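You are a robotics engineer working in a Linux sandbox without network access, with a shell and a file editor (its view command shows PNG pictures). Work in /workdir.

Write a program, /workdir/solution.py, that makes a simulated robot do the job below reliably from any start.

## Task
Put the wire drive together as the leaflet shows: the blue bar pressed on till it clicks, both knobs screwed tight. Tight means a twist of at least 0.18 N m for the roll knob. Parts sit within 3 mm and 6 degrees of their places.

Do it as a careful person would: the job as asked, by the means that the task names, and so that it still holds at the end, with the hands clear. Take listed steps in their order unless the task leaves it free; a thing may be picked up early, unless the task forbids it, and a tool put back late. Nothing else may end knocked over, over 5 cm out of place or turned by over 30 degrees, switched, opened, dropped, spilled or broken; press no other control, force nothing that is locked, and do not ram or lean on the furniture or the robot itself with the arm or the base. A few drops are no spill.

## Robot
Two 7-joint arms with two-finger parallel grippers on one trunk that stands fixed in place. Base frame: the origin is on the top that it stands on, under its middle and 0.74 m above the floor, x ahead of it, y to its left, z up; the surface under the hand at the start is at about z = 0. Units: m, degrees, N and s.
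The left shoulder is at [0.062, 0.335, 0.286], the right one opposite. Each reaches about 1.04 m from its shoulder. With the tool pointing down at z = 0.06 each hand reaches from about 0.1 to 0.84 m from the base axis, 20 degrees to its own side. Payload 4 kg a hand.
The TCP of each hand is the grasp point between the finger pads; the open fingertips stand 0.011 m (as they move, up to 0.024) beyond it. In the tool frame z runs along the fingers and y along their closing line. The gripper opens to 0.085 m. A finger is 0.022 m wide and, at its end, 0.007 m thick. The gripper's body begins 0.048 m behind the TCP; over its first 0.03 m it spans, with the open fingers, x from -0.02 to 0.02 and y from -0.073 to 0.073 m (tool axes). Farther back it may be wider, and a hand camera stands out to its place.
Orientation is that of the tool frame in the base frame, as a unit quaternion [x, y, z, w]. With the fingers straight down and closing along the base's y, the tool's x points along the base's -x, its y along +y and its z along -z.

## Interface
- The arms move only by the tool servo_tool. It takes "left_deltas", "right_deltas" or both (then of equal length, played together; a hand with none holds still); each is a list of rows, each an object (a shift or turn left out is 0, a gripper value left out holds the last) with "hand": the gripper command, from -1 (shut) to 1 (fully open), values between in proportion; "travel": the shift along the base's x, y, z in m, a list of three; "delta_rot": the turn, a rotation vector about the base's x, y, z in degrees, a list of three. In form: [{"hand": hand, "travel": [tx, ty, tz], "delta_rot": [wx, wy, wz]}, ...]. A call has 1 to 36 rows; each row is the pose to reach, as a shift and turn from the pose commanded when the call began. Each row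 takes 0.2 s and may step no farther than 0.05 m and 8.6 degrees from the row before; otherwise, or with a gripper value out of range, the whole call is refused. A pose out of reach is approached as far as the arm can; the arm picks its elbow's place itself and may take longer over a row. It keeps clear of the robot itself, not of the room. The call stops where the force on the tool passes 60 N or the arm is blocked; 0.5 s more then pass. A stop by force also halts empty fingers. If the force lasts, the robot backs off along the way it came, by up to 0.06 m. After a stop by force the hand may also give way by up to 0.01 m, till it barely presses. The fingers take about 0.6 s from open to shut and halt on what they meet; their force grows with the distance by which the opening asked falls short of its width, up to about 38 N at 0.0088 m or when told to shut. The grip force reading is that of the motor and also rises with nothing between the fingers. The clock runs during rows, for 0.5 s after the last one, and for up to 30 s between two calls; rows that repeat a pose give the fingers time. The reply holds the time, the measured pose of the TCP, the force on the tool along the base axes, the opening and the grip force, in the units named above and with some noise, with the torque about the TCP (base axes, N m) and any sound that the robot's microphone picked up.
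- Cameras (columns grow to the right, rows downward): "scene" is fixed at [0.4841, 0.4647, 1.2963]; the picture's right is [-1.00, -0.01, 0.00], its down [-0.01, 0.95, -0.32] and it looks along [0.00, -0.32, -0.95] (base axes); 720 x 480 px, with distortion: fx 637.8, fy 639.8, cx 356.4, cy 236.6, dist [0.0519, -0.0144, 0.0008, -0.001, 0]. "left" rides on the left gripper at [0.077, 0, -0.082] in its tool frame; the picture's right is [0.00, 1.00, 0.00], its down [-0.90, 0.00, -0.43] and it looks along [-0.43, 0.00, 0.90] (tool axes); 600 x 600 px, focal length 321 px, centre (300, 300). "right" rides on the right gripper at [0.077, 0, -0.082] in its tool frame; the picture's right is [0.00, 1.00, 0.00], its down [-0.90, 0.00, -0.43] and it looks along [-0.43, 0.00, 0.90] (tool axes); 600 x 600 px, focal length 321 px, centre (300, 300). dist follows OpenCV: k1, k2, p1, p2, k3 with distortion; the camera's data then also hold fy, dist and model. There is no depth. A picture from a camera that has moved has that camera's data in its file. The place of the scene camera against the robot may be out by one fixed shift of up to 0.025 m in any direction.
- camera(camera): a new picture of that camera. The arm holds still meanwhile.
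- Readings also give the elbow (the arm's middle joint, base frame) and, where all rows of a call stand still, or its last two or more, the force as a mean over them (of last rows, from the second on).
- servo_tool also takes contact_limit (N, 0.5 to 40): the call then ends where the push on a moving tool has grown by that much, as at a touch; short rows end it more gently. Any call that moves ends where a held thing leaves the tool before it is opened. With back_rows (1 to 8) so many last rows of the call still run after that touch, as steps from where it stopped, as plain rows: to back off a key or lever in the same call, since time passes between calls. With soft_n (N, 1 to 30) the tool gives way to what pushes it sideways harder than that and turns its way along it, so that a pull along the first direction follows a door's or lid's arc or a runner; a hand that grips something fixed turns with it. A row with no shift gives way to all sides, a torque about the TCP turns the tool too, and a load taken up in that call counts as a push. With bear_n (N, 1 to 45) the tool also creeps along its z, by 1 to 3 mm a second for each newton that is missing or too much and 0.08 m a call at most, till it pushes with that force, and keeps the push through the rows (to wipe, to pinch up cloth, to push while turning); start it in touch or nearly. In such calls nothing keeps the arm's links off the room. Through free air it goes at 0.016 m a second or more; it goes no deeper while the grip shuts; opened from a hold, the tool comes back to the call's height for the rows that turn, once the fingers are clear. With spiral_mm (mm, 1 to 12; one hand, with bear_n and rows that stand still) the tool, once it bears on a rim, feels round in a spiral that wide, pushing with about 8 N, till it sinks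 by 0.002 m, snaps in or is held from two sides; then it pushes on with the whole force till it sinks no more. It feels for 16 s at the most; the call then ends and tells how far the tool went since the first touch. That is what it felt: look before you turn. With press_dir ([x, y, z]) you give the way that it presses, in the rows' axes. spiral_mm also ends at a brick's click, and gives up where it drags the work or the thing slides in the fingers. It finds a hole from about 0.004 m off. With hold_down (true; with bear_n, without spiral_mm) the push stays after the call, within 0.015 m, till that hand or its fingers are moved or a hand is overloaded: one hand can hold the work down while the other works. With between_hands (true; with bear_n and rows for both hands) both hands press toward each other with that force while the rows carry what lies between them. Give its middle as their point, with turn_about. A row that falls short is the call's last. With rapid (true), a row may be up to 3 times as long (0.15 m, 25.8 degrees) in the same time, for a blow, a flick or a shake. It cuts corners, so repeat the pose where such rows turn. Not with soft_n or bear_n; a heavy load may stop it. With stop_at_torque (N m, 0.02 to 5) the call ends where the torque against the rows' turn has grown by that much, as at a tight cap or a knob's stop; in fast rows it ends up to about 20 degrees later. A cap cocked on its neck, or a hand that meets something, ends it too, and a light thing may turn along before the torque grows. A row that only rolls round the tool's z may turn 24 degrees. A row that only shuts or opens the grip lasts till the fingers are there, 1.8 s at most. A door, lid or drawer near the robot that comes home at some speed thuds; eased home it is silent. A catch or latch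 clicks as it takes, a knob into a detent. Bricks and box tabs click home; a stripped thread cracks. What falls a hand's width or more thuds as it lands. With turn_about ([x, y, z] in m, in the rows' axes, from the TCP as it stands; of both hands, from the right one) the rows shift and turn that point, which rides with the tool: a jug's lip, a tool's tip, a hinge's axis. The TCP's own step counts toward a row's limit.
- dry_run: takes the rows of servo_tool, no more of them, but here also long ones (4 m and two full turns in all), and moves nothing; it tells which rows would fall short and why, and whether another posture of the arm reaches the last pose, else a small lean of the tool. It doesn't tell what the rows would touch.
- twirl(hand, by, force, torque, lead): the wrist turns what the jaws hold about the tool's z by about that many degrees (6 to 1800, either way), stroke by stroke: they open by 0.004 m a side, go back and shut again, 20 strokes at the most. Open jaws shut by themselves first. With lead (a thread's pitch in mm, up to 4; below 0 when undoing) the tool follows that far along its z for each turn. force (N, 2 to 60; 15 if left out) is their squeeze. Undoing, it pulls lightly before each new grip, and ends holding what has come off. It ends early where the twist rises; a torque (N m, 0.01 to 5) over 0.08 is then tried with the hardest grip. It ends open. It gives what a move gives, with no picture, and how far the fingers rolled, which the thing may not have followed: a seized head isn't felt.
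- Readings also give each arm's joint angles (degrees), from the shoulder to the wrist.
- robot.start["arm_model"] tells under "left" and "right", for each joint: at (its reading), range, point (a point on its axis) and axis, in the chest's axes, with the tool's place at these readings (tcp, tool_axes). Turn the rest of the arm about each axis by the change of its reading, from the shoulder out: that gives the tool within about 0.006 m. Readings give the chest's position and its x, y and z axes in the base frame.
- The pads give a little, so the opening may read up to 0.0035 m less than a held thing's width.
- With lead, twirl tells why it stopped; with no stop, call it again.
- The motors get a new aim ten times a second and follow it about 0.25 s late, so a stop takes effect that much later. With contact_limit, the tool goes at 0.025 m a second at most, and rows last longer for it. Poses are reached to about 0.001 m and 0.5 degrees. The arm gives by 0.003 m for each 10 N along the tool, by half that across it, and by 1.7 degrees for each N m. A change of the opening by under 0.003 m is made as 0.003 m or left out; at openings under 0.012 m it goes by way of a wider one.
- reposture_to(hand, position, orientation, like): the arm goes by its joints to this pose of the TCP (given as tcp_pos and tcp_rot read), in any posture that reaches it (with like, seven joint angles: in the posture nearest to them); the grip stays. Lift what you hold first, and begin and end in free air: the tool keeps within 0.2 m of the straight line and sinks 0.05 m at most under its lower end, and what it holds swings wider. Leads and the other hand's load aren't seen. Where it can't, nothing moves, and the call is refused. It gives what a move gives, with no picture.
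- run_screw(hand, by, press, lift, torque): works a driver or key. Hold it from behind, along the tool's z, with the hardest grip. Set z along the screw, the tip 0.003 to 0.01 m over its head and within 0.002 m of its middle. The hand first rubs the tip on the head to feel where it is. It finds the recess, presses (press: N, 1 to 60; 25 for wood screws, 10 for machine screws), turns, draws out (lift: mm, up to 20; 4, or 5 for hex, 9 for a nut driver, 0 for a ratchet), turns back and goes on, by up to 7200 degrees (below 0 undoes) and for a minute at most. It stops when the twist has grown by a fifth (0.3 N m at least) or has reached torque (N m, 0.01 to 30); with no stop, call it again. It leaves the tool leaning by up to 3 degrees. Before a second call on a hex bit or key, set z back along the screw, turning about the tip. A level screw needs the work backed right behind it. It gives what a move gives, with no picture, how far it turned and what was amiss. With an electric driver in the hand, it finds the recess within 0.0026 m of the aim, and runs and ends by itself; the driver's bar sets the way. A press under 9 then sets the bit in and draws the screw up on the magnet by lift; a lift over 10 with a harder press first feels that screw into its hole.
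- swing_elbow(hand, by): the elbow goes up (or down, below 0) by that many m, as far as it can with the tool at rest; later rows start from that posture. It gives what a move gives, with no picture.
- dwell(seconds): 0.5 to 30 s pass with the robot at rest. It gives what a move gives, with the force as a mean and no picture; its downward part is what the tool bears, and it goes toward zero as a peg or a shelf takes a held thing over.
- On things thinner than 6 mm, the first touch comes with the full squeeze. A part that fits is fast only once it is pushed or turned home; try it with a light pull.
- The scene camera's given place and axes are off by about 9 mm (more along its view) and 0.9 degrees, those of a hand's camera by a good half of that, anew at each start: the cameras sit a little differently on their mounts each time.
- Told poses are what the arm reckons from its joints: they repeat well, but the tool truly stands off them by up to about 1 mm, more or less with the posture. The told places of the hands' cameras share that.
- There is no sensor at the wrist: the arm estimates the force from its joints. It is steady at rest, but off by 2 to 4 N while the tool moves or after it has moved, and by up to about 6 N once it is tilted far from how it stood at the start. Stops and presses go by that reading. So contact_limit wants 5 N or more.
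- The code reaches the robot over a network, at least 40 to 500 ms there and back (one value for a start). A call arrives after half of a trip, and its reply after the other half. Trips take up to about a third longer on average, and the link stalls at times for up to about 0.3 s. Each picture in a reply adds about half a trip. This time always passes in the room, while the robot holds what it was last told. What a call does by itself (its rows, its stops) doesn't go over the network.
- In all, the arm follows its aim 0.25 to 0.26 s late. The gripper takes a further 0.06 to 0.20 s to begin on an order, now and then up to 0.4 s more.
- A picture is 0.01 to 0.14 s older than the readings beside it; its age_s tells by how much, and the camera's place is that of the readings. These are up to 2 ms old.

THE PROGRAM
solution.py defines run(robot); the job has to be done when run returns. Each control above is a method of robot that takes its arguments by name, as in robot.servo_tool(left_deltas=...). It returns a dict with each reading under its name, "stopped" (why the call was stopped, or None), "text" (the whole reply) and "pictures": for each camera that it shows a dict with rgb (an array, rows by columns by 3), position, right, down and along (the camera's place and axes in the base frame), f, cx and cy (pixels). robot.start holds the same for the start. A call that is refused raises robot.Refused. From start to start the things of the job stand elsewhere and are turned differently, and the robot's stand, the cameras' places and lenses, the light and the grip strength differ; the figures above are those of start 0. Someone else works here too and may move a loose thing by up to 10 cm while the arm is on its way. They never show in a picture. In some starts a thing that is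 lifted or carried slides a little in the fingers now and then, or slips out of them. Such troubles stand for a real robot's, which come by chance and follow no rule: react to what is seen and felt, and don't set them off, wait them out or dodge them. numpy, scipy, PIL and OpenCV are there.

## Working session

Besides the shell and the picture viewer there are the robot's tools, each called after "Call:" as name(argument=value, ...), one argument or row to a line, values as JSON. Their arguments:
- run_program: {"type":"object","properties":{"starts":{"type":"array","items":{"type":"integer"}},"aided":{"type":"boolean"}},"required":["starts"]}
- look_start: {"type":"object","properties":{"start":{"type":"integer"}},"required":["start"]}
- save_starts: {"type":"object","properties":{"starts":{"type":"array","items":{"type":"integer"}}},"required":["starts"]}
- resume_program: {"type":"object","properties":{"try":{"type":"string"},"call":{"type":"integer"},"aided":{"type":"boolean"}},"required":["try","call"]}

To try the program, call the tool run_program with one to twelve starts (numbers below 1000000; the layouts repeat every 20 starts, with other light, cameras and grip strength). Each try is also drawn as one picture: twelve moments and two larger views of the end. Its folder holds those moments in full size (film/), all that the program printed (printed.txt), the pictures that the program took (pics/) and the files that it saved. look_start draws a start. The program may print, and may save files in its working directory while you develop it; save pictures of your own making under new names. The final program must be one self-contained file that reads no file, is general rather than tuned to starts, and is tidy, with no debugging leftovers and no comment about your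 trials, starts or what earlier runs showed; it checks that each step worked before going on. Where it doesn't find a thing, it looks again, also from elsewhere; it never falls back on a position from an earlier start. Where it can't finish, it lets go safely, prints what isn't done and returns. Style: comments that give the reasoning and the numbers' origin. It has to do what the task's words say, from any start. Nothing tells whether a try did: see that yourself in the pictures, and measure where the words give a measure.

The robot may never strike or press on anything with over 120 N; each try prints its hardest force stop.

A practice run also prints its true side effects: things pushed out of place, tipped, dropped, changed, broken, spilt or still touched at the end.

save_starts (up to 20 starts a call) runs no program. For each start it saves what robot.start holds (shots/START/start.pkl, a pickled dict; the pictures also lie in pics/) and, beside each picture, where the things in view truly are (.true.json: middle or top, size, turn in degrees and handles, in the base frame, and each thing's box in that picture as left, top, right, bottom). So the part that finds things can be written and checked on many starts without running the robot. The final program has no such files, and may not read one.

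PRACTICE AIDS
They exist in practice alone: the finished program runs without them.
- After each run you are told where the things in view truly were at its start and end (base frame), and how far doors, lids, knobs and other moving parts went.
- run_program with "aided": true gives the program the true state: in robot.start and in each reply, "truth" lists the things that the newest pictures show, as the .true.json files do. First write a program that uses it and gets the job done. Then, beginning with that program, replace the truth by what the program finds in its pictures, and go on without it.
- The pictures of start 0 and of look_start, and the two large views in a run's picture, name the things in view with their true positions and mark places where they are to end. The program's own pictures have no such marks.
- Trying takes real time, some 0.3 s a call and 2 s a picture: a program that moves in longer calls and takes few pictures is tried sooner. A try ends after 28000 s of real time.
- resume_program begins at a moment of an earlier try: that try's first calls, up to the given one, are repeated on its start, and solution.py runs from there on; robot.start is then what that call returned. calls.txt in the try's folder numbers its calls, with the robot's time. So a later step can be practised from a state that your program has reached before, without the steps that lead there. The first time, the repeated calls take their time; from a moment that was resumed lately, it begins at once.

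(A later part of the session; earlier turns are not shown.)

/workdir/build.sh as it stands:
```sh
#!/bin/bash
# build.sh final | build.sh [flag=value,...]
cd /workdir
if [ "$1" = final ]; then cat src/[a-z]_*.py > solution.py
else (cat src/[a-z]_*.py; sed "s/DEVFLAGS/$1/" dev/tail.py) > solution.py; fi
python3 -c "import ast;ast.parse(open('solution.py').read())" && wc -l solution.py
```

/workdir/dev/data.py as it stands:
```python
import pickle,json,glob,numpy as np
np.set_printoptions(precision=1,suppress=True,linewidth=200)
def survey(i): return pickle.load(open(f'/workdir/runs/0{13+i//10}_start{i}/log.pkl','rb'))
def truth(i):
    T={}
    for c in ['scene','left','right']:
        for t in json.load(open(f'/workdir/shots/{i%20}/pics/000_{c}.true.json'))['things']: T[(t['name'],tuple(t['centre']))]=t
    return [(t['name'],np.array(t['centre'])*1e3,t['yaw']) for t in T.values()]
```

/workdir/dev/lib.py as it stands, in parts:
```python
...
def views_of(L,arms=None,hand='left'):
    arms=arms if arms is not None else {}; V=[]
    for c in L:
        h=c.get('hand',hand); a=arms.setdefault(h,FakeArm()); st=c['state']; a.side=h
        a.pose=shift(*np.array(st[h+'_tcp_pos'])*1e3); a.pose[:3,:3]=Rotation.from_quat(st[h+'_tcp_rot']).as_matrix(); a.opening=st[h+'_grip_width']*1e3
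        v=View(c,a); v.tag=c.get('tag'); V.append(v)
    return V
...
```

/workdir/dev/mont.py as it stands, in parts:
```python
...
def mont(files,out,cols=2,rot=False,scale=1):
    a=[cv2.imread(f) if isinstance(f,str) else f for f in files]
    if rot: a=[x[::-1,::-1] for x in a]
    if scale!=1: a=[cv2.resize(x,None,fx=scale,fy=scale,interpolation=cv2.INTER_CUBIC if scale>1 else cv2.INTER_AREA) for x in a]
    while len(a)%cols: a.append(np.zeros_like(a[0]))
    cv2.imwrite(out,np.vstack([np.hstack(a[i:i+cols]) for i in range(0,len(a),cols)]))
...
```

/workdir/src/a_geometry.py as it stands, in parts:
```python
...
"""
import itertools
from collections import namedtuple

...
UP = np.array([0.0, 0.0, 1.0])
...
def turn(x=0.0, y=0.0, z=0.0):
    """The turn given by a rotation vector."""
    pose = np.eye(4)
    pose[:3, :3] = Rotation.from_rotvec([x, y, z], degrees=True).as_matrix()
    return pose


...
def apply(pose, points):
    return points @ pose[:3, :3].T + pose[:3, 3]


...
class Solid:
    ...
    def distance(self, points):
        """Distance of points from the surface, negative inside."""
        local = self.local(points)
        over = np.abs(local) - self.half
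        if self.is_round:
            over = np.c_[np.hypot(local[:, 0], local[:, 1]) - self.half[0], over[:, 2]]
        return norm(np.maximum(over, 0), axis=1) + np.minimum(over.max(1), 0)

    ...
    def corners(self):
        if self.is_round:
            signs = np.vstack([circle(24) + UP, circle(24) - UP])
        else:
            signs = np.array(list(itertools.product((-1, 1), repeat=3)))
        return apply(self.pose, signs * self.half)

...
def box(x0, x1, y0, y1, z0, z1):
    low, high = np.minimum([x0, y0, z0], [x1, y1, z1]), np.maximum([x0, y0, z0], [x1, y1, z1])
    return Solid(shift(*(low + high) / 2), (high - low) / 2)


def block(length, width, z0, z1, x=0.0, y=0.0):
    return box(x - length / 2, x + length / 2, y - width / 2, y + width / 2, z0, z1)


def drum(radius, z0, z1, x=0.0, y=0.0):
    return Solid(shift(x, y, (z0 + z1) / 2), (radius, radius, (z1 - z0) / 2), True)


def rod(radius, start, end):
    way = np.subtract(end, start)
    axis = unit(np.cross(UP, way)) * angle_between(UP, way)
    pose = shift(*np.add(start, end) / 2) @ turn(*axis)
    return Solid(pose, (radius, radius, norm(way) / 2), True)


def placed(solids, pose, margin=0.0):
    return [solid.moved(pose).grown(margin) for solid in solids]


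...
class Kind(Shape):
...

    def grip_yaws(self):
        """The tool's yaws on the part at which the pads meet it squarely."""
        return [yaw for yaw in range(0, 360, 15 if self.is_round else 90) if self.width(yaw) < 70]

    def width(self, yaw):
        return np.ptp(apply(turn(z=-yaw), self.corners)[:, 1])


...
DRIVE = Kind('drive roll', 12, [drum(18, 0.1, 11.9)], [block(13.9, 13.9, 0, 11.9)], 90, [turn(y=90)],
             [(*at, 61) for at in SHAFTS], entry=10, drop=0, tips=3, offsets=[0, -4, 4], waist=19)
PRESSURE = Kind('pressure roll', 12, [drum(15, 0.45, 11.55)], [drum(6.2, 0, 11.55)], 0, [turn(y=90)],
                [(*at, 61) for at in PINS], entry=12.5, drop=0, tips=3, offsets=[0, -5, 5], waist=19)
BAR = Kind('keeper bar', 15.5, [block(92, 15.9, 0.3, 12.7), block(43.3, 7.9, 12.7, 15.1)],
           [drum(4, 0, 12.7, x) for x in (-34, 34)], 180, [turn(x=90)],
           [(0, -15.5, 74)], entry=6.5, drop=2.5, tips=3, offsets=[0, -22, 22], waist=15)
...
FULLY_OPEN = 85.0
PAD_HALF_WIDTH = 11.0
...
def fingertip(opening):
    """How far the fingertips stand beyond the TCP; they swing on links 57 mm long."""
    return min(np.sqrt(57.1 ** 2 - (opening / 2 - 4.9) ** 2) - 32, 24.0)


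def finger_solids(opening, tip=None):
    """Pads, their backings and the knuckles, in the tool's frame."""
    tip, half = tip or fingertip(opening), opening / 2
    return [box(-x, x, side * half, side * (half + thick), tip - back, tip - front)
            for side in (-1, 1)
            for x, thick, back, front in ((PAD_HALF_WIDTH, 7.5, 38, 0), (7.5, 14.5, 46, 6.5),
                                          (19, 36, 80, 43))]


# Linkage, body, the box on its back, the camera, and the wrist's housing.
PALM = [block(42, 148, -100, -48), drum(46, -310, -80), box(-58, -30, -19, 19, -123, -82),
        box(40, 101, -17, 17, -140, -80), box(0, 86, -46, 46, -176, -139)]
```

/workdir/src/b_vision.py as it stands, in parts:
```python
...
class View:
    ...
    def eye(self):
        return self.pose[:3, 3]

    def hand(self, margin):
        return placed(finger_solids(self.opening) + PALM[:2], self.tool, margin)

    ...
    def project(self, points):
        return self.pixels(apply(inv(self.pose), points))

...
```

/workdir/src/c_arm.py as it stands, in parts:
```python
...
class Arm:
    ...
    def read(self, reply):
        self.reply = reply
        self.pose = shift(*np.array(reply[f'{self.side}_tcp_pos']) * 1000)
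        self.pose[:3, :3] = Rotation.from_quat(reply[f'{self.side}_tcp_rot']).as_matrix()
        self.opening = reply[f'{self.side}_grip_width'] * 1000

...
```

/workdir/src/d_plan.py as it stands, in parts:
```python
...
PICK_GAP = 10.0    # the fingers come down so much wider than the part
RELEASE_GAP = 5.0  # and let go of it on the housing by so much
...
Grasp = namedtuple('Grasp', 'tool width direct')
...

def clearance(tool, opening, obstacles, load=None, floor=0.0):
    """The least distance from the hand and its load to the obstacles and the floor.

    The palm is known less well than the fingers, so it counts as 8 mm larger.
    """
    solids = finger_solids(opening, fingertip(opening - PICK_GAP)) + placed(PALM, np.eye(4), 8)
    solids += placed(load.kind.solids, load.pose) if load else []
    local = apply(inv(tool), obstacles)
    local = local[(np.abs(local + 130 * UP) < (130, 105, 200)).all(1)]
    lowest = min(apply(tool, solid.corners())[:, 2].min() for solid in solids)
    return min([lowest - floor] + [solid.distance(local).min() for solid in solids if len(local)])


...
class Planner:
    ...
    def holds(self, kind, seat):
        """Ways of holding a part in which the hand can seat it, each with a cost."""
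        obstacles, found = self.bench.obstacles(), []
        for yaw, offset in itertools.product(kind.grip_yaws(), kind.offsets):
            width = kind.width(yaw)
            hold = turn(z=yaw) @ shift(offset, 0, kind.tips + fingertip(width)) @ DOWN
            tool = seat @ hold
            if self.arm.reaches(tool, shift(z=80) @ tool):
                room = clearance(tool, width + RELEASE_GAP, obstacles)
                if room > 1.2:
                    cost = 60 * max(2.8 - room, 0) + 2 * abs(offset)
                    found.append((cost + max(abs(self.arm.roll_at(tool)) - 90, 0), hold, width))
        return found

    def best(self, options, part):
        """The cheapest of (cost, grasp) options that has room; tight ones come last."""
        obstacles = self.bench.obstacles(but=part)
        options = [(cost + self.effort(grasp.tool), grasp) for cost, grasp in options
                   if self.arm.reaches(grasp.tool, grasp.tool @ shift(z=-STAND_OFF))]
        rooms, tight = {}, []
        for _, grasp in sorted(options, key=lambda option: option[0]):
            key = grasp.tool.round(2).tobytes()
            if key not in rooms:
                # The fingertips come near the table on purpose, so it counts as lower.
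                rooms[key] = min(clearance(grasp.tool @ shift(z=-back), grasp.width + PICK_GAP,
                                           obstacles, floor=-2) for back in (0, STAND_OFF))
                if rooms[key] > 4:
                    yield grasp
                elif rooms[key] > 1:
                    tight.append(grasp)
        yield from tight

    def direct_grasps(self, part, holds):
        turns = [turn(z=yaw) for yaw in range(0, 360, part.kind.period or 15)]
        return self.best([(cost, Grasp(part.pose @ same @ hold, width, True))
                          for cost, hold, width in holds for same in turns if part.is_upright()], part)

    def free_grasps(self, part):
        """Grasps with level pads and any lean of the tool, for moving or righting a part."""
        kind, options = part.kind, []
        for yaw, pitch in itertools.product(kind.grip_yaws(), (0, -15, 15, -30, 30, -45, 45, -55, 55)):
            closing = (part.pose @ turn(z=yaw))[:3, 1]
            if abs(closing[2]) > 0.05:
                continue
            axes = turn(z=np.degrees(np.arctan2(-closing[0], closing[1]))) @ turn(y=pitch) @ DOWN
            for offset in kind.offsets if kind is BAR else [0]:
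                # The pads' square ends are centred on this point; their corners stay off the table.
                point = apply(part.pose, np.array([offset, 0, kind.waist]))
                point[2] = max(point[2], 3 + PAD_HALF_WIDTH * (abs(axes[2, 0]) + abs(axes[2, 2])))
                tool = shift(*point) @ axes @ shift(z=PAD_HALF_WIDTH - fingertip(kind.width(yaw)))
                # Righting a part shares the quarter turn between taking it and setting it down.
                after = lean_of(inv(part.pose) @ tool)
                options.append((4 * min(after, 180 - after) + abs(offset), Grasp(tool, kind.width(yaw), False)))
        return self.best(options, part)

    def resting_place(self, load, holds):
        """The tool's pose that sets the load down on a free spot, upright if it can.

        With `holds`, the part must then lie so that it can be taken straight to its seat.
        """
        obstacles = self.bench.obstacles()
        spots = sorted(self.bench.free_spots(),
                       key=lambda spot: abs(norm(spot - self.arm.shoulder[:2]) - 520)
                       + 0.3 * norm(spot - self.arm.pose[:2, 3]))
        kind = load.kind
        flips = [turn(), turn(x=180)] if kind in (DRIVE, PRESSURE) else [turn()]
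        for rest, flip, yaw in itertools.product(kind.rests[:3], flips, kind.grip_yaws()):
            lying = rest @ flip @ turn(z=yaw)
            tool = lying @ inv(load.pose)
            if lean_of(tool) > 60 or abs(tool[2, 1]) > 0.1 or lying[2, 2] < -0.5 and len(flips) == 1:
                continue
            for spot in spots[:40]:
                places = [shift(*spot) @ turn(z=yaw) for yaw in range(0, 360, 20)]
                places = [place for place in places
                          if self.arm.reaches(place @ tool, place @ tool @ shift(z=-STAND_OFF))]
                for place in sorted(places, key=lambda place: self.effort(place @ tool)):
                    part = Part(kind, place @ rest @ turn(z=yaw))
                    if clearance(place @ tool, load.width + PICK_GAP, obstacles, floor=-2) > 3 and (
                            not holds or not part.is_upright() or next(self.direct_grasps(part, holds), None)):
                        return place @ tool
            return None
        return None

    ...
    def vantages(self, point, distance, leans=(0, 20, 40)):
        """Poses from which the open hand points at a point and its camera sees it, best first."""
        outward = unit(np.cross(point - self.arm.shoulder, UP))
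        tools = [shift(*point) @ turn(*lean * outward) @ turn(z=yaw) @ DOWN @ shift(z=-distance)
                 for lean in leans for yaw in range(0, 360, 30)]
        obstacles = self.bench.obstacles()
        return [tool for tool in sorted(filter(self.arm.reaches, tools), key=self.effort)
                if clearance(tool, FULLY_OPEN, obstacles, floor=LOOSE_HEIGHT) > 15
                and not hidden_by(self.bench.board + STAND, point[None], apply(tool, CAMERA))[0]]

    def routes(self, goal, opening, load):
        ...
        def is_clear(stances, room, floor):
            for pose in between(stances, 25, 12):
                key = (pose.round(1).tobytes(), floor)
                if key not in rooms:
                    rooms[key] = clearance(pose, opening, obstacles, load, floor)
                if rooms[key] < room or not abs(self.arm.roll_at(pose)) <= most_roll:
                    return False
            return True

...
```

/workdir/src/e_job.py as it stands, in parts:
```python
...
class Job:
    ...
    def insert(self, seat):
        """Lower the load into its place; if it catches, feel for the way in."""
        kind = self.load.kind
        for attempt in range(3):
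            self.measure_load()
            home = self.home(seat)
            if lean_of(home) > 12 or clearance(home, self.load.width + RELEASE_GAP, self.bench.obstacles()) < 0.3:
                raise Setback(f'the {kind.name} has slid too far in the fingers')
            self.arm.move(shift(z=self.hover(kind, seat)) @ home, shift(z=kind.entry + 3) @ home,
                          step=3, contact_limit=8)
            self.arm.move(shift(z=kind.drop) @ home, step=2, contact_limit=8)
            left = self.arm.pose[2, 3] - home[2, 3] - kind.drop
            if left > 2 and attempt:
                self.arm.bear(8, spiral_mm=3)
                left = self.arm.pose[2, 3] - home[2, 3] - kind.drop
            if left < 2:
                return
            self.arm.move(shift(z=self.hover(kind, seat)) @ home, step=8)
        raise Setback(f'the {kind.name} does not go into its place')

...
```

View /workdir/pics/t.png

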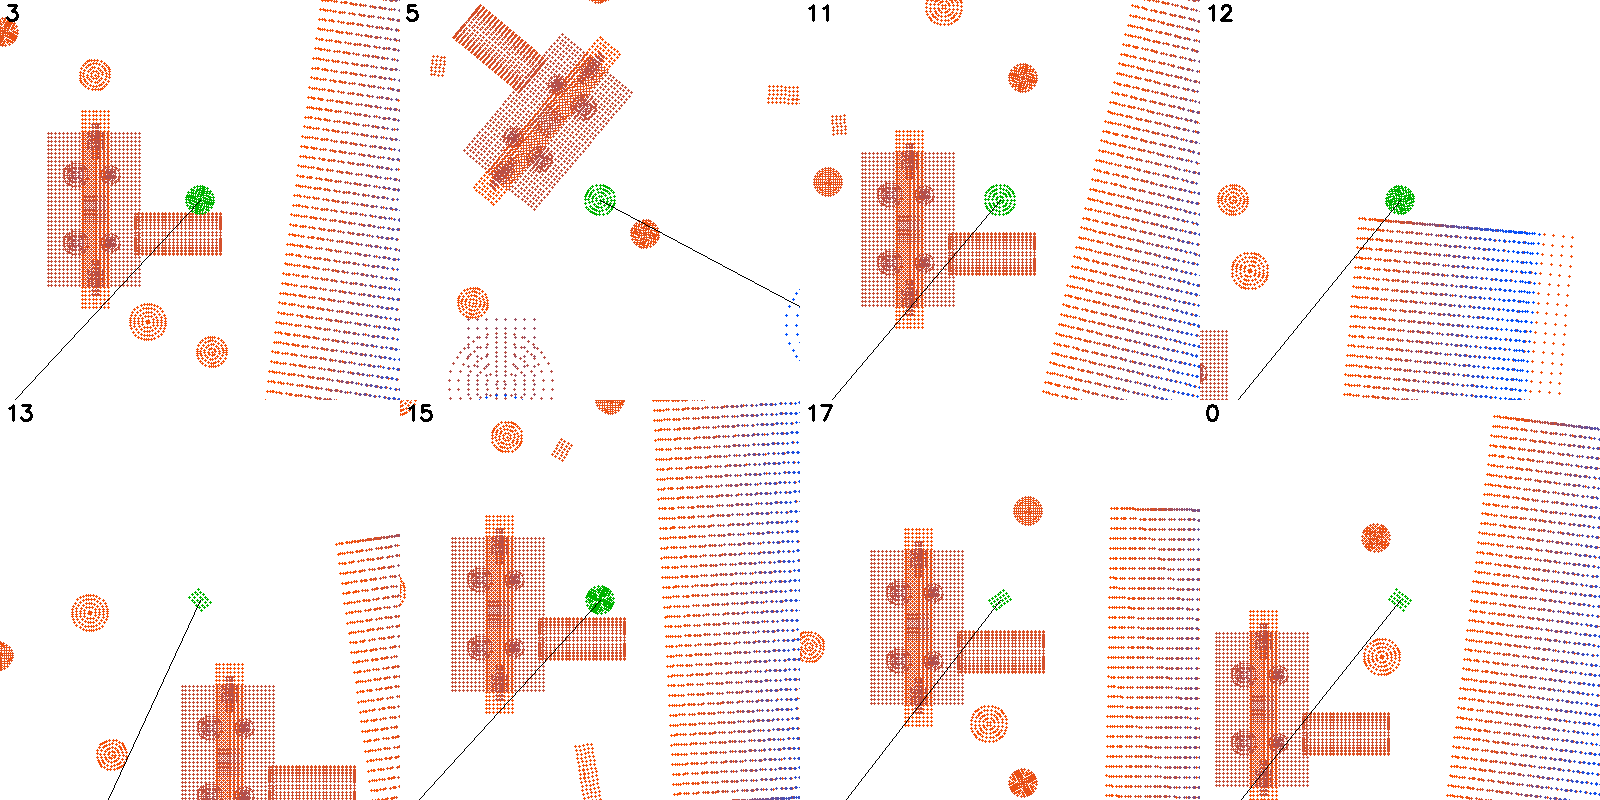

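```bash
cd /workdir; ls runs/00[3-8]_start0/pics | head -80 | tr '\n' ' '; for r in 003 004 007 008; do echo; echo == $r; sed -n '/^def run/,$p' runs/${r}_start0/solution.py | cut -c1-220 | head -30; done
```

```text
runs/003_start0/pics: 000_left.json 000_left.png 000_right.json 000_right.png 000_scene.json 000_scene.png 003_left.json 003_left.png 006_left.json 006_left.png 008_left.json 008_left.png 011_left.json 011_left.png 014_left.json 014_left.png 017_left.json 017_left.png 019_left.json 019_left.png 023_left.json 023_left.png 025_left.json 025_left.png 030_left.json 030_left.png  runs/004_start0/pics: 000_left.json 000_left.png 000_right.json 000_right.png 000_scene.json 000_scene.png 005_left.json 005_left.png 008_left.json 008_left.png 011_left.json 011_left.png 014_left.json 014_left.png 017_left.json 017_left.png 019_left.json 019_left.png 023_left.json 023_left.png 025_left.json 025_left.png 031_left.json 031_left.png 036_left.json 036_left.png 041_left.json 041_left.png 045_left.json 045_left.png 050_left.json 050_left.png 055_left.json 055_left.png 060_left.json 060_left.png  runs/005_start0/pics: 000_left.json 000_left.png 000_right.json 000_right.png 000_scene.json 000_scene.png 004_left.json 004_left.png 007_left.json 007_left.png 012_left.json 012_left.png 014_left.json 
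== 003
def run(robot):
    a=A(robot)
    print(robot.start.keys())
    print(robot.start.get('truth'))
    a.go('right',[0.3,-0.4,0.42])
    # leaflet
    for k,(x,z) in enumerate([(0.58,0.14)]):
        pass
    R=Rz(-90)@DOWN
    r=a.go('left',[0.55,0.0,0.30],R); print(r['text']); print(r['pictures'].keys())
    r=a.pic('left'); print(r['text'],r.keys())
    def look(eye,at):
        al=np.array(at,float)-eye; al/=np.linalg.norm(al)
        r=np.cross(al,[0,0,1]); r/=np.linalg.norm(r); d=np.cross(al,r)
        R=np.array([-r,-d,al]).T@CAMR.T
        return a.go('left',np.array(eye)-R@CAMP,R)
    for x in (0.73,0.63,0.53,0.43):
        R=Rz(-90)@Rot.from_euler('y',-25,degrees=True).as_matrix()@DOWN
        a.go('left',[x,-0.2,0.21],R); r=a.pic('left')
        a.go('left',[x,-0.155,0.11],R); r=a.pic('left')
        a.go('left',[x,-0.15,0.21],R)
    a.go('left',[0.53,0.05,0.25],DOWN)
    for yaw in (0,-60,-120,60):
        R=Rz(yaw)@DOWN
        a.go('left',[0.53,0.0,0.125],R); r=a.pic('left'); print(r['left_joint angles'])
    a.go('left',[0.53,0.05,0.25],DOWN)
    pickle.dump(a.log,open('log.pkl','wb'))

== 004
def run(robot):
    a=A(robot)
    a.go('right',[0.3,-0.45,0.42])
    R=Rz(-97)@Ry(-30)@DOWN
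    rep(a,'left',[0.55,-0.05,0.35],R)
    for x in (0.70,0.60,0.50,0.41):
        y=-0.01*0-(x-0.55)*0.12
        a.go('left',[x,y-0.185,0.245],R); pic(a,'left'); print(a.last['left_joint angles'],a.last['left_tcp_pos'])
        a.go('left',[x,y-0.155,0.14],R); pic(a,'left')
        a.go('left',[x,y-0.15,0.245],R)
    a.go('left',[0.53,0.05,0.3])
    for yaw in (270,225,180,135,90,45,0):
        R=Rz(yaw)@DOWN
        a.go('left',[0.52,0.0,0.2],R)
        a.go('left',np.array([0.52,0.0,0.115])+Rz(yaw)@[0.025,0,0],R); pic(a,'left'); print(a.last['left_joint angles'],a.last['left_tcp_pos'])
        a.go('left',[0.52,0.0,0.2],R)
    pickle.dump(a.log,open('log.pkl','wb'))

== 007
def run(robot):
    np.set_printoptions(precision=1,suppress=True,linewidth=200)
    p0=np.array(robot.start['left_tcp_pos'])*1e3
    cmd=p0.copy()
    def mv(p,n=1,dw=True):
        nonlocal cmd
        d=(np.array(p)-cmd)/1e3
        r=robot.servo_tool(left_deltas=[{'travel':list(d*min(1,k/n))} for k in range(1,n+4)]); cmd=np.array(p,float)
        return r
    T=np.array([529,10,150.])
    mv(T,10)
    for ax in (0,1):
        out=[]
        for k in list(range(10))+list(range(10,-1,-1)):
            p=T.copy(); p[ax]+=0.25*k
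            r=mv(p); e=np.array(r['left_tcp_pos'])*1e3-T
            print(ax,0.25*k,e,r['left_joint angles'],r['left_wrist_force'])
    for rep_ in range(2):
      for d in ([5,0,0],[-5,0,0],[0,5,0],[0,-5,0],[0,0,5],[0,0,30]):
        mv(T+d); r=mv(T); print(d,np.array(r['left_tcp_pos'])*1e3-T,r['left_tcp_rot'])
    for z in range(0,20,2):
        r=mv(T-[0,0,z]); print(z,np.array(r['left_tcp_pos'])*1e3-T+[0,0,z],r['left_tcp_rot'])

== 008
def run(robot):
    a=A(robot)
    a.go('left',[0.40,0.22,0.36],Rz(90)@DOWN,g=-0.15)
    a.go('right',[0.3,-0.2,0.45])
    R=Rz(90)@Ry(-64.5)@DOWN
    rep(a,'right',np.array([0.40,-0.08,0.44])-R@CAMP,R)
    def p():
        a.last=robot.dwell(seconds=0.5); pic(a,'right')
    p()
    a.go('left',[0.40,0.22,0.36],Rz(180)@DOWN); p()
    a.go('left',[0.40,0.14,0.42],Rz(270)@DOWN); p()
    a.go('left',[0.40,0.14,0.42],g=-0.7); p()
    a.go('left',[0.40,0.14,0.42],g=1); p()
    a.go('left',[0.30,0.3,0.3],Rz(180)@DOWN)
    a.go('left',[0.2,0.15,0.2],Rz(210)@DOWN); a.last=robot.dwell(seconds=0.5); pic(a,'left')
    a.go('left',[0.17,0.0,0.2],Rz(180)@DOWN); a.last=robot.dwell(seconds=0.5); pic(a,'left')
    for tgt in ([0.1,0.0,0.05],[0.0,0.0,0.05],[0.071,0.095,0.03],[0.082,0.028,0.026]):
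        for yaw in (0,60,-60):
            d=np.array(tgt)-a.last['left_tcp_pos']
            r=robot.dry_run(left_deltas=[{'travel':[d[0],d[1],0],'delta_rot':[0,0,yaw]},{'travel':list(d),'delta_rot':[0,0,yaw]}]); print(tgt,yaw,r['text'],r.keys())
    pickle.dump(a.log,open('log.pkl','wb'))
```

```bash
cd /workdir; python3 - <<'E'
s=open('src/a_geometry.py').read()
s=s.replace('''    """Pads, their backings and the knuckles, in the tool's frame."""''','''    """Pads, their backings, and the inner and outer links, in the tool's frame."""''')
s=s.replace("""                                          (19, 36, 80, 43))]""","""                                          (19.5, 15, 80, 39), (14, 33, 66, 44), (14, 42, 88, 62))]""")
s=s.replace("PALM = [block(42, 148, -100, -48), drum(46, -310, -80)","PALM = [block(40, 134, -100, -62), drum(46, -310, -80)")
open('src/a_geometry.py','w').write(s)
s=open('src/d_plan.py').read()
s=s.replace("so it counts as 8 mm larger","so it counts as 4 mm larger").replace("placed(PALM, np.eye(4), 8)","placed(PALM, np.eye(4), 4)")
open('src/d_plan.py','w').write(s)
E
cat > dev/t_palm.py <<'E'
exec(open('/workdir/dev/lib.py').read())
L=pickle.load(open('runs/008_start0/log.pkl','rb'))[:5]
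V=views_of(L,hand='right'); W=views_of(L,hand='left'); tiles=[]
for v,w in zip(V,W):
    im=cv2.resize(v.rgb[:,:,::-1].astype(np.uint8),None,fx=2,fy=2)
    for s in placed(finger_solids(w.opening)+PALM,w.tool):
        cv2.polylines(im,[cv2.convexHull(np.int32(v.project(s.corners())*2))],True,(0,255,0),1)
    u=v.project(apply(w.tool,np.array([[0,0,-50.]])))[0]*2
    tiles.append(cv2.getRectSubPix(im,(640,640),tuple(map(float,u)))[::-1,::-1])
mont([tiles[k] for k in (0,1,3,4)],'pics/t.png',2)
E
python3 dev/t_palm.py
```

```text
(no output)
```

View /workdir/pics/t.png

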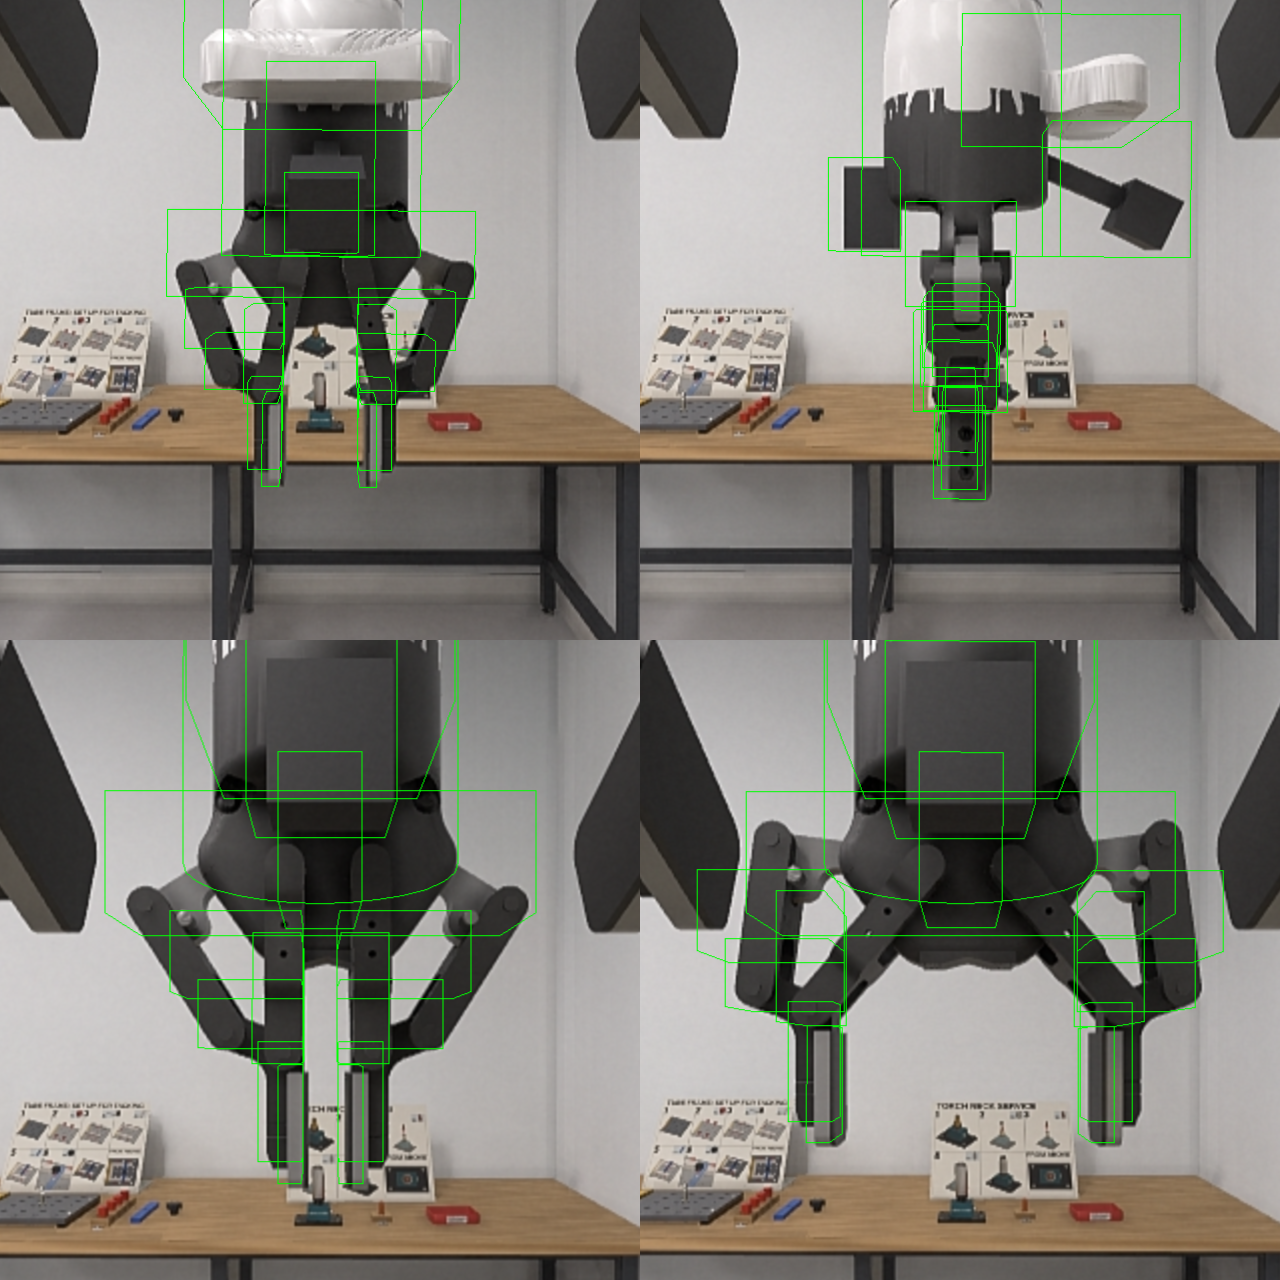

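```bash
cd /workdir; python3 - <<'E'
s=open('src/a_geometry.py').read()
a=s.index("def finger_solids")
s=s[:a]+'''def finger_solids(opening, tip=None):
    """Pads, their backings, inner links, heels and outer links, in the tool's frame."""
    tip, half, solids = tip or fingertip(opening), opening / 2, []
    heel = np.array([0, half + 25.7, tip - 51])
    knee = np.array([0, 60, heel[2] - np.sqrt(47.7 ** 2 - (60 - heel[1]) ** 2)])
    for side in (-1, 1):
        solids += [box(-x, x, side * half, side * (half + thick), tip - back, tip - front)
                   for x, thick, back, front in ((PAD_HALF_WIDTH, 7.5, 38, 0), (7.5, 14.5, 46, 6.5),
                                                 (19.5, 15, 80, 39), (14, 33, 58, 44))]
        solids.append(rod(9, heel * [1, side, 1], knee * [1, side, 1]))
    return solids


# The links' cranks, the body, its front, the box on its back, the camera, and the wrist's plate.
PALM = [block(24, 134, -100, -62), drum(44, -310, -95), block(40, 80, -100, -48),
        box(-58, -30, -19, 19, -123, -82), box(40, 101, -17, 17, -140, -80), box(0, 86, -46, 46, -176, -139)]
'''
s=s.replace("entry=10, drop=0, tips=3, offsets=[0, -4, 4]","entry=10, drop=0, tips=3.5, offsets=[0, -4, 4]").replace("entry=12.5, drop=0, tips=3,","entry=12.5, drop=0, tips=3.5,")
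s=s.replace('''    def grip_yaws(self):
        """The tool's yaws on the part at which the pads meet it squarely."""
        return [yaw for yaw in range(0, 360, 15 if self.is_round else 90) if self.width(yaw) < 70]

    def width(self, yaw):
        return np.ptp(apply(turn(z=-yaw), self.corners)[:, 1])
''','''    def grips(self):
        """The tool's yaws on the part at which the pads meet it squarely, and its width there."""
        if self.is_round:
            return [(yaw, np.ptp(self.corners[:, 0])) for yaw in range(0, 360, 10)]
        widths = np.ptp(self.corners[:, ::-1], axis=0)[1:]
        return [(90 * side, widths[side % 2]) for side in range(4) if widths[side % 2] < FULLY_OPEN]
''')
open('src/a_geometry.py','w').write(s)
s=open('src/b_vision.py').read()
s=s.replace("PALM[:2]","PALM[:3]")
open('src/b_vision.py','w').write(s)

s=open('src/d_plan.py').read()
s=s.replace('''def clearance(tool, opening, obstacles, load=None, floor=0.0):
    """The least distance from the hand and its load to the obstacles and the floor.

    The palm is known less well than the fingers, so it counts as 4 mm larger.
    """
    solids = finger_solids(opening, fingertip(opening - PICK_GAP)) + placed(PALM, np.eye(4), 4)
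    solids += placed(load.kind.solids, load.pose) if load else []
    local = apply(inv(tool), obstacles)
    local = local[(np.abs(local + 130 * UP) < (130, 105, 200)).all(1)]
    lowest = min(apply(tool, solid.corners())[:, 2].min() for solid in solids)
    return min([lowest - floor] + [solid.distance(local).min() for solid in solids if len(local)])
''','''@functools.lru_cache(maxsize=64)
def hand_solids(width, gap):
    """The hand as it opens by a gap round a width. The palm, known less well, counts as 4 mm larger."""
    solids = finger_solids(width + gap, fingertip(width)) + placed(PALM, np.eye(4), 4)
    return solids, np.vstack([solid.corners() for solid in solids])


def clearance(tool, width, gap, obstacles, load=None, floor=0.0):
    """The least distance from the hand and its load to the obstacles and the floor."""
    solids, corners = hand_solids(width, gap)
    if load:
        solids = solids + placed(load.kind.solids, load.pose)
        corners = np.vstack([corners, apply(load.pose, load.kind.corners)])
    local = apply(inv(tool), obstacles)
    local = local[((local > corners.min(0) - 20) & (local < corners.max(0) + 20)).all(1)]
    return min([20, apply(tool, corners)[:, 2].min() - floor]
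               + [solid.distance(local).min() for solid in solids if len(local)])
''')
s=s.replace("""        for yaw, offset in itertools.product(kind.grip_yaws(), kind.offsets):
            width = kind.width(yaw)
            hold =""","""        for (yaw, width), offset in itertools.product(kind.grips(), kind.offsets):
            hold =""")
s=s.replace("clearance(tool, width + RELEASE_GAP, obstacles)","clearance(tool, width, RELEASE_GAP, obstacles)")
s=s.replace("grasp.width + PICK_GAP,\n","grasp.width, PICK_GAP,\n")
s=s.replace("range(0, 360, part.kind.period or 15)","range(0, 360, part.kind.period or 10)")
s=s.replace("for yaw, pitch in itertools.product(kind.grip_yaws(), (0,","for (yaw, width), pitch in itertools.product(kind.grips(), (0,")
s=s.replace("""            for offset in kind.offsets if kind is BAR else [0]:
                # The pads' square ends are centred on this point; their corners stay off the table.
                point = apply(part.pose, np.array([offset, 0, kind.waist]))
""","""            for offset in (0, -22, 22, -35, 35) if kind is BAR else (0, -5, 5):
                # The pads' square ends are centred on this point; their corners stay off the table.
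                point = apply(part.pose @ turn(z=yaw), np.array([offset, 0, kind.waist]))
""")
s=s.replace("fingertip(kind.width(yaw))","fingertip(width)").replace("Grasp(tool, kind.width(yaw), False)","Grasp(tool, width, False)")
s=s.replace("4 * min(after, 180 - after) + abs(offset)","4 * min(after, 180 - after) + 2 * abs(offset)")
s=s.replace("for rest, flip, yaw in itertools.product(kind.rests[:3], flips, kind.grip_yaws()):","for rest, flip, (yaw, _) in itertools.product(kind.rests, flips, kind.grips()):")
s=s.replace("clearance(place @ tool, load.width + PICK_GAP, obstacles","clearance(place @ tool, load.width, PICK_GAP, obstacles")
s=s.replace("clearance(tool, FULLY_OPEN, obstacles","clearance(tool, FULLY_OPEN, 0, obstacles")
s=s.replace("clearance(pose, opening, obstacles","clearance(pose, opening, 0, obstacles")
open('src/d_plan.py','w').write(s)
s=open('src/e_job.py').read()
s=s.replace("clearance(home, self.load.width + RELEASE_GAP,","clearance(home, self.load.width, RELEASE_GAP,")
open('src/e_job.py','w').write(s)
s=open('src/a_geometry.py').read()
s=s.replace("import itertools\n","import functools\nimport itertools\n")
open('src/a_geometry.py','w').write(s)
E
python3 dev/t_plan.py; ./build.sh noscrew=1
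```

```text
0 left [10, 10] ['4S15', '7D', '8S15', '4D', '4D', '4D', '30S15', '30D'] 205 3s
1 left [10, 10] ['4S30', '7S15', '8D', '4D', '4D', '4D', '30D', '30S0'] 205 3s
2 left [10, 10] ['4D', '7D', '8D', '4D', '4D', '4D', '30D', '30D'] 151 3s
3 left [10, 10] ['4D', '7D', '8S15', '4D', '4D', '4D', '30S0', '30D'] 195 4s
4 right [10, 10] ['3D', '5D', '5D', '2S15', '2D', '4D', '30D', '30D'] 76 3s
5 right [10, 10] ['3D', '5D', '5D', '2S15', '2S15', '4S30', '30D', '30S15'] 79 4s
6 left [10, 10] ['4S15', '7D', '8D', '4D', '4D', '4D', '30D', '30D'] 171 3s
7 left [10, 10] ['4D', '7D', '8D', '4D', '4D', '4D', '30S15', '30D'] 194 3s
8 left [10, 10] ['4S15', '7D', '8D', '4S15', '4S15', '4D', '30D', '30D'] 171 3s
9 left [10, 10] ['4D', '7D', '8D', '4D', '4D', '4D', '30D', '30S45'] 163 3s
10 left [10, 10] ['3D', '7D', '8S15', '4D', '4D', '3D', '30S15', '30S15'] 206 3s
11 left [10, 10] ['4D', '7S15', '8D', '4D', '4S30', '4D', '30D', '30S15'] 182 4s
12 left [10, 10] ['4D', '7S15', '8D', '4D', '4S15', '4S15', '30D', '30NONE roll knob[ 738. -216.] r874 y150'] 166 3s
13 left [10, 10] ['4S15', '7D', '8D', '4D', '4D', '4D', '30D', '30D'] 217 3s
14 left [10, 10] ['4S15', '7D', '8D', '4D', '4D', '4D', '30D', '30D'] 215 3s
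15 left [10, 10] ['4S15', '7D', '8S15', '4S15', '4D', '4D', '30D', '30S30'] 189 4s
16 left [10, 10] ['4D', '7D', '8D', '4D', '4S30', '4D', '30S15', '30D'] 168 3s
17 left [10, 10] ['4D', '7D', '8D', '4D', '4D', '4D', '30S15', '30D'] 199 3s
18 left [10, 10] ['4S15', '7D', '8S15', '4S15', '4D', '4D', '30D', '30S15'] 171 4s
19 left [10, 10] ['4D', '7D', '8S15', '4D', '4D', '4D', '30D', '30D'] 182 3s
1520 solution.py
```

Call:
run_program(
  starts=[0],
)

```text
start 0: the program ran to its end; ended at 518 s after 316 calls; force stops 0; side effects: none; picture: runs/015_start0/film.png
truly, at the start (base frame, m): drive roll middle [0.586, -0.111, 0.006], turned 59.0 degrees; pressure roll middle [0.393, 0.044, 0.006], turned -6.0 degrees; drive roll middle [0.267, 0.137, 0.006], turned 83.0 degrees; pressure roll middle [0.36, 0.1, 0.006], turned -108.0 degrees; wire guide middle [0.643, -0.129, 0.013], turned -128.0 degrees; roll knob middle [0.705, -0.105, 0.016], turned -89.0 degrees; roll knob middle [0.291, 0.031, 0.016], turned -168.0 degrees; keeper bar middle [0.38, -0.04, 0.008], turned 81.0 degrees; leaflet middle [0.592, -0.31, 0.133], turned 173.0 degrees
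truly, at the end (base frame, m): drive roll middle [0.564, 0.019, 0.067], turned 90.0 degrees; pressure roll middle [0.564, -0.016, 0.067], turned -14.0 degrees; drive roll middle [0.496, 0.019, 0.067], turned 91.0 degrees; pressure roll middle [0.496, -0.016, 0.067], turned -142.0 degrees; wire guide middle [0.53, 0.0, 0.071], turned 179.0 degrees; roll knob middle [0.705, -0.105, 0.016], turned -89.0 degrees; roll knob middle [0.291, 0.031, 0.016], turned -168.0 degrees; keeper bar middle [0.53, -0.016, 0.082], turned -180.0 degrees; leaflet middle [0.592, -0.31, 0.133], turned 173.0 degrees
Not done: the roll knob could not be fitted
316 calls, 543 s; ['Setback the pressure roll is not where it was', 'Setback the arm was stopped on its way', 'Setback no way to take the roll knob was found', 'Setback no way to take the roll knob was found', 'Setback no way to take the roll knob was found', 'Setback no way to take the roll knob was found', 'Setback no way to take the roll knob was found', 'Setback no way to take the roll knob was found', 'Setback no way to take the roll knob was found', 'Setback no way to take the roll knob was found', 'Setback no way to take the roll knob was found', 'Setback no way to take the roll knob was found', 'Setback no way to take the roll knob was found', 'Setback no way to take the roll knob was found', 'Unfinished the roll knob could not be fitted']
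```

```bash
cd /workdir; cut -c1-260 runs/015_start0/trace.txt | head -130
```

```text
cut: runs/015_start0/trace.txt: No such file or directory
```

```bash
cd /workdir; ls -la runs/015_start0 | head -20; ls runs/015_start0/pics | wc -l; du -sh runs; df -h /workdir | tail -1; cat runs/015_start0/printed.txt | head; head -20 runs/015_start0/calls.txt | cut -c1-200
```

```text
total 1328
drwxr-xr-x  4 agent agent    4096 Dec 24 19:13 .
drwxr-xr-x 34 agent agent    4096 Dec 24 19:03 ..
-rw-r--r--  1 agent agent    6591 Jan  1  1970 calls.txt
drwxr-xr-x  2 agent agent    4096 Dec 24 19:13 film
-rw-r--r--  1 agent agent 1254265 Jan  1  1970 film.png
drwxr-xr-x  2 agent agent    4096 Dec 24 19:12 pics
-rw-r--r--  1 agent agent     802 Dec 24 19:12 printed.txt
-rw-r--r--  1 agent agent   72575 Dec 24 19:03 solution.py
170
544M	runs
/dev/vda        252G  2.1G   80G   3% /
Not done: the roll knob could not be fitted
316 calls, 543 s; ['Setback the pressure roll is not where it was', 'Setback the arm was stopped on its way', 'Setback no way to take the roll knob was found', 'Setback no way to take the roll knob was found', 'Setback no way to take the roll knob was found', 'Setback no way to take the roll knob was found', 'Setback no way to take the roll knob was found', 'Setback no way to take the roll knob was found', 'Setback no way to take the roll knob was found', 'Setback no way to take the roll knob was found', 'Setback no way to take the roll knob was found', 'Setback no way to take the roll knob was found', 'Setback no way to take the roll knob was found', 'Setback no way to take the roll knob was found', 'Unfinished the roll knob could not be fitted']
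1 1.4 s servo_tool
2 2.5 s servo_tool
3 4.0 s servo_tool
4 5.1 s servo_tool
5 7.7 s servo_tool
6 7.9 s camera
7 10.1 s servo_tool
8 10.3 s camera
9 12.8 s servo_tool
10 13.0 s camera
11 15.2 s servo_tool
12 15.5 s camera
13 17.8 s servo_tool
14 18.0 s camera
15 20.2 s servo_tool
16 20.4 s camera
17 24.0 s servo_tool
18 29.4 s dry_run
19 32.5 s servo_tool
20 32.8 s camera
```

View /workdir/runs/015_start0/film.png

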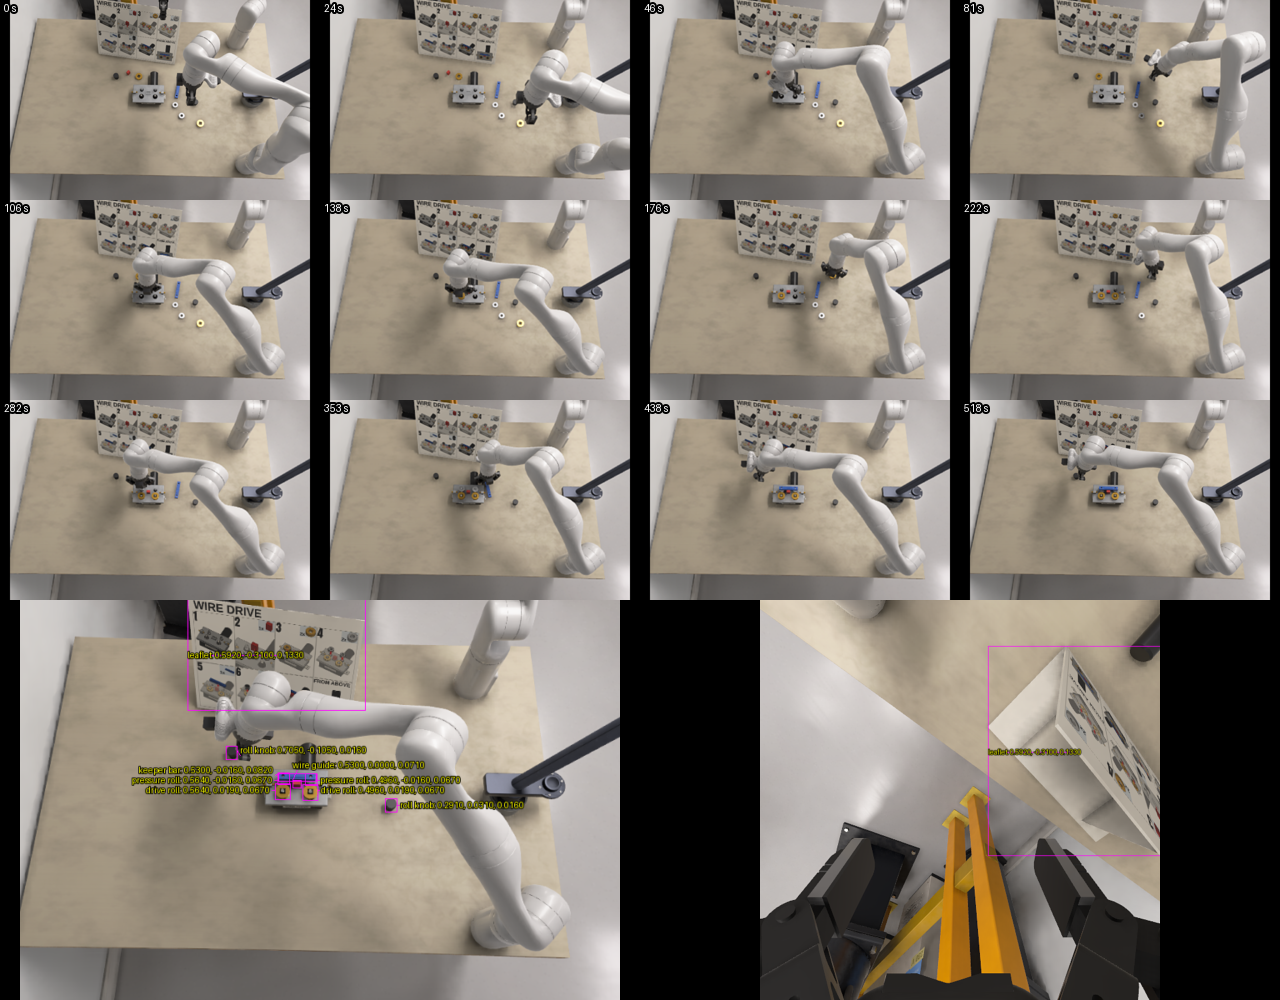

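```bash
cd /workdir; ls runs/015_start0/pics | grep png | tr '\n' ' '; cat runs/015_start0/pics/020_left.json; ls -la runs/0*/log.pkl | sort -k5 -n | tail -2; tail -60 runs/015_start0/calls.txt | tr '\n' ';'
```

```text
000_left.png 000_right.png 000_scene.png 007_left.png 009_left.png 012_left.png 014_right.png 017_right.png 019_right.png 025_left.png 029_left.png 032_left.png 036_left.png 046_left.png 051_left.png 055_left.png 064_left.png 069_left.png 073_left.png 078_left.png 088_left.png 092_left.png 096_left.png 101_left.png 109_left.png 113_left.png 117_left.png 125_left.png 129_left.png 133_left.png 137_left.png 145_left.png 150_left.png 154_left.png 158_left.png 166_left.png 169_left.png 171_left.png 176_left.png 179_left.png 187_left.png 192_left.png 196_left.png 199_left.png 204_left.png 212_left.png 217_left.png 220_left.png 224_left.png 233_left.png 237_left.png 241_left.png 246_left.png 250_left.png 254_left.png 261_left.png 266_left.png 269_left.png 273_left.png 288_left.png 292_left.png 295_left.png 298_left.png 300_left.png 303_left.png 305_left.png 309_left.png 311_left.png 314_left.png 316_left.png 319_left.png 321_left.png 325_left.png 327_left.png 330_left.png 334_left.png 336_left.png 339_left.png 342_left.png 345_left.png 347_left.png 350_left.png 352_left.png 355_left.png 358_left.png -rw-r--r-- 1 agent agent 22727024 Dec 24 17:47 runs/006_start0/log.pkl
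-rw-r--r-- 1 agent agent 33554277 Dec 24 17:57 runs/009_start0/log.pkl
257 416.0 s camera;258 418.7 s dry_run;259 420.4 s servo_tool;260 420.6 s camera;261 424.8 s servo_tool;262 425.1 s camera;263 427.6 s dry_run;264 429.2 s servo_tool;265 429.4 s camera;266 433.6 s servo_tool;267 433.8 s camera;268 436.5 s dry_run;269 438.0 s servo_tool;270 438.2 s camera;271 442.5 s servo_tool;272 442.7 s camera;273 445.2 s dry_run;274 446.7 s servo_tool;275 446.9 s camera;276 451.0 s servo_tool;277 451.2 s camera;278 454.0 s dry_run;279 455.5 s servo_tool;280 455.7 s camera;281 459.9 s servo_tool;282 460.1 s camera;283 462.6 s dry_run;284 464.1 s servo_tool;285 464.4 s camera;286 468.5 s servo_tool;287 468.7 s camera;288 471.5 s dry_run;289 473.0 s servo_tool;290 473.2 s camera;291 475.7 s servo_tool;292 475.9 s dry_run;293 477.5 s servo_tool;294 477.7 s camera;295 481.9 s servo_tool;296 482.2 s camera;297 484.7 s dry_run;298 486.3 s servo_tool;299 486.6 s camera;300 490.9 s servo_tool;301 491.1 s camera;302 493.7 s dry_run;303 495.3 s servo_tool;304 495.5 s camera;305 499.7 s servo_tool;306 500.0 s camera;307 502.6 s dry_run;308 504.2 s servo_tool;309 504.4 s camera;310 508.7 s servo_tool;311 508.9 s camera;312 511.4 s dry_run;313 513.0 s servo_tool;314 513.2 s camera;315 517.3 s servo_tool;316 517.5 s camera;cat: runs/015_start0/pics/020_left.json: No such file or directory
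```

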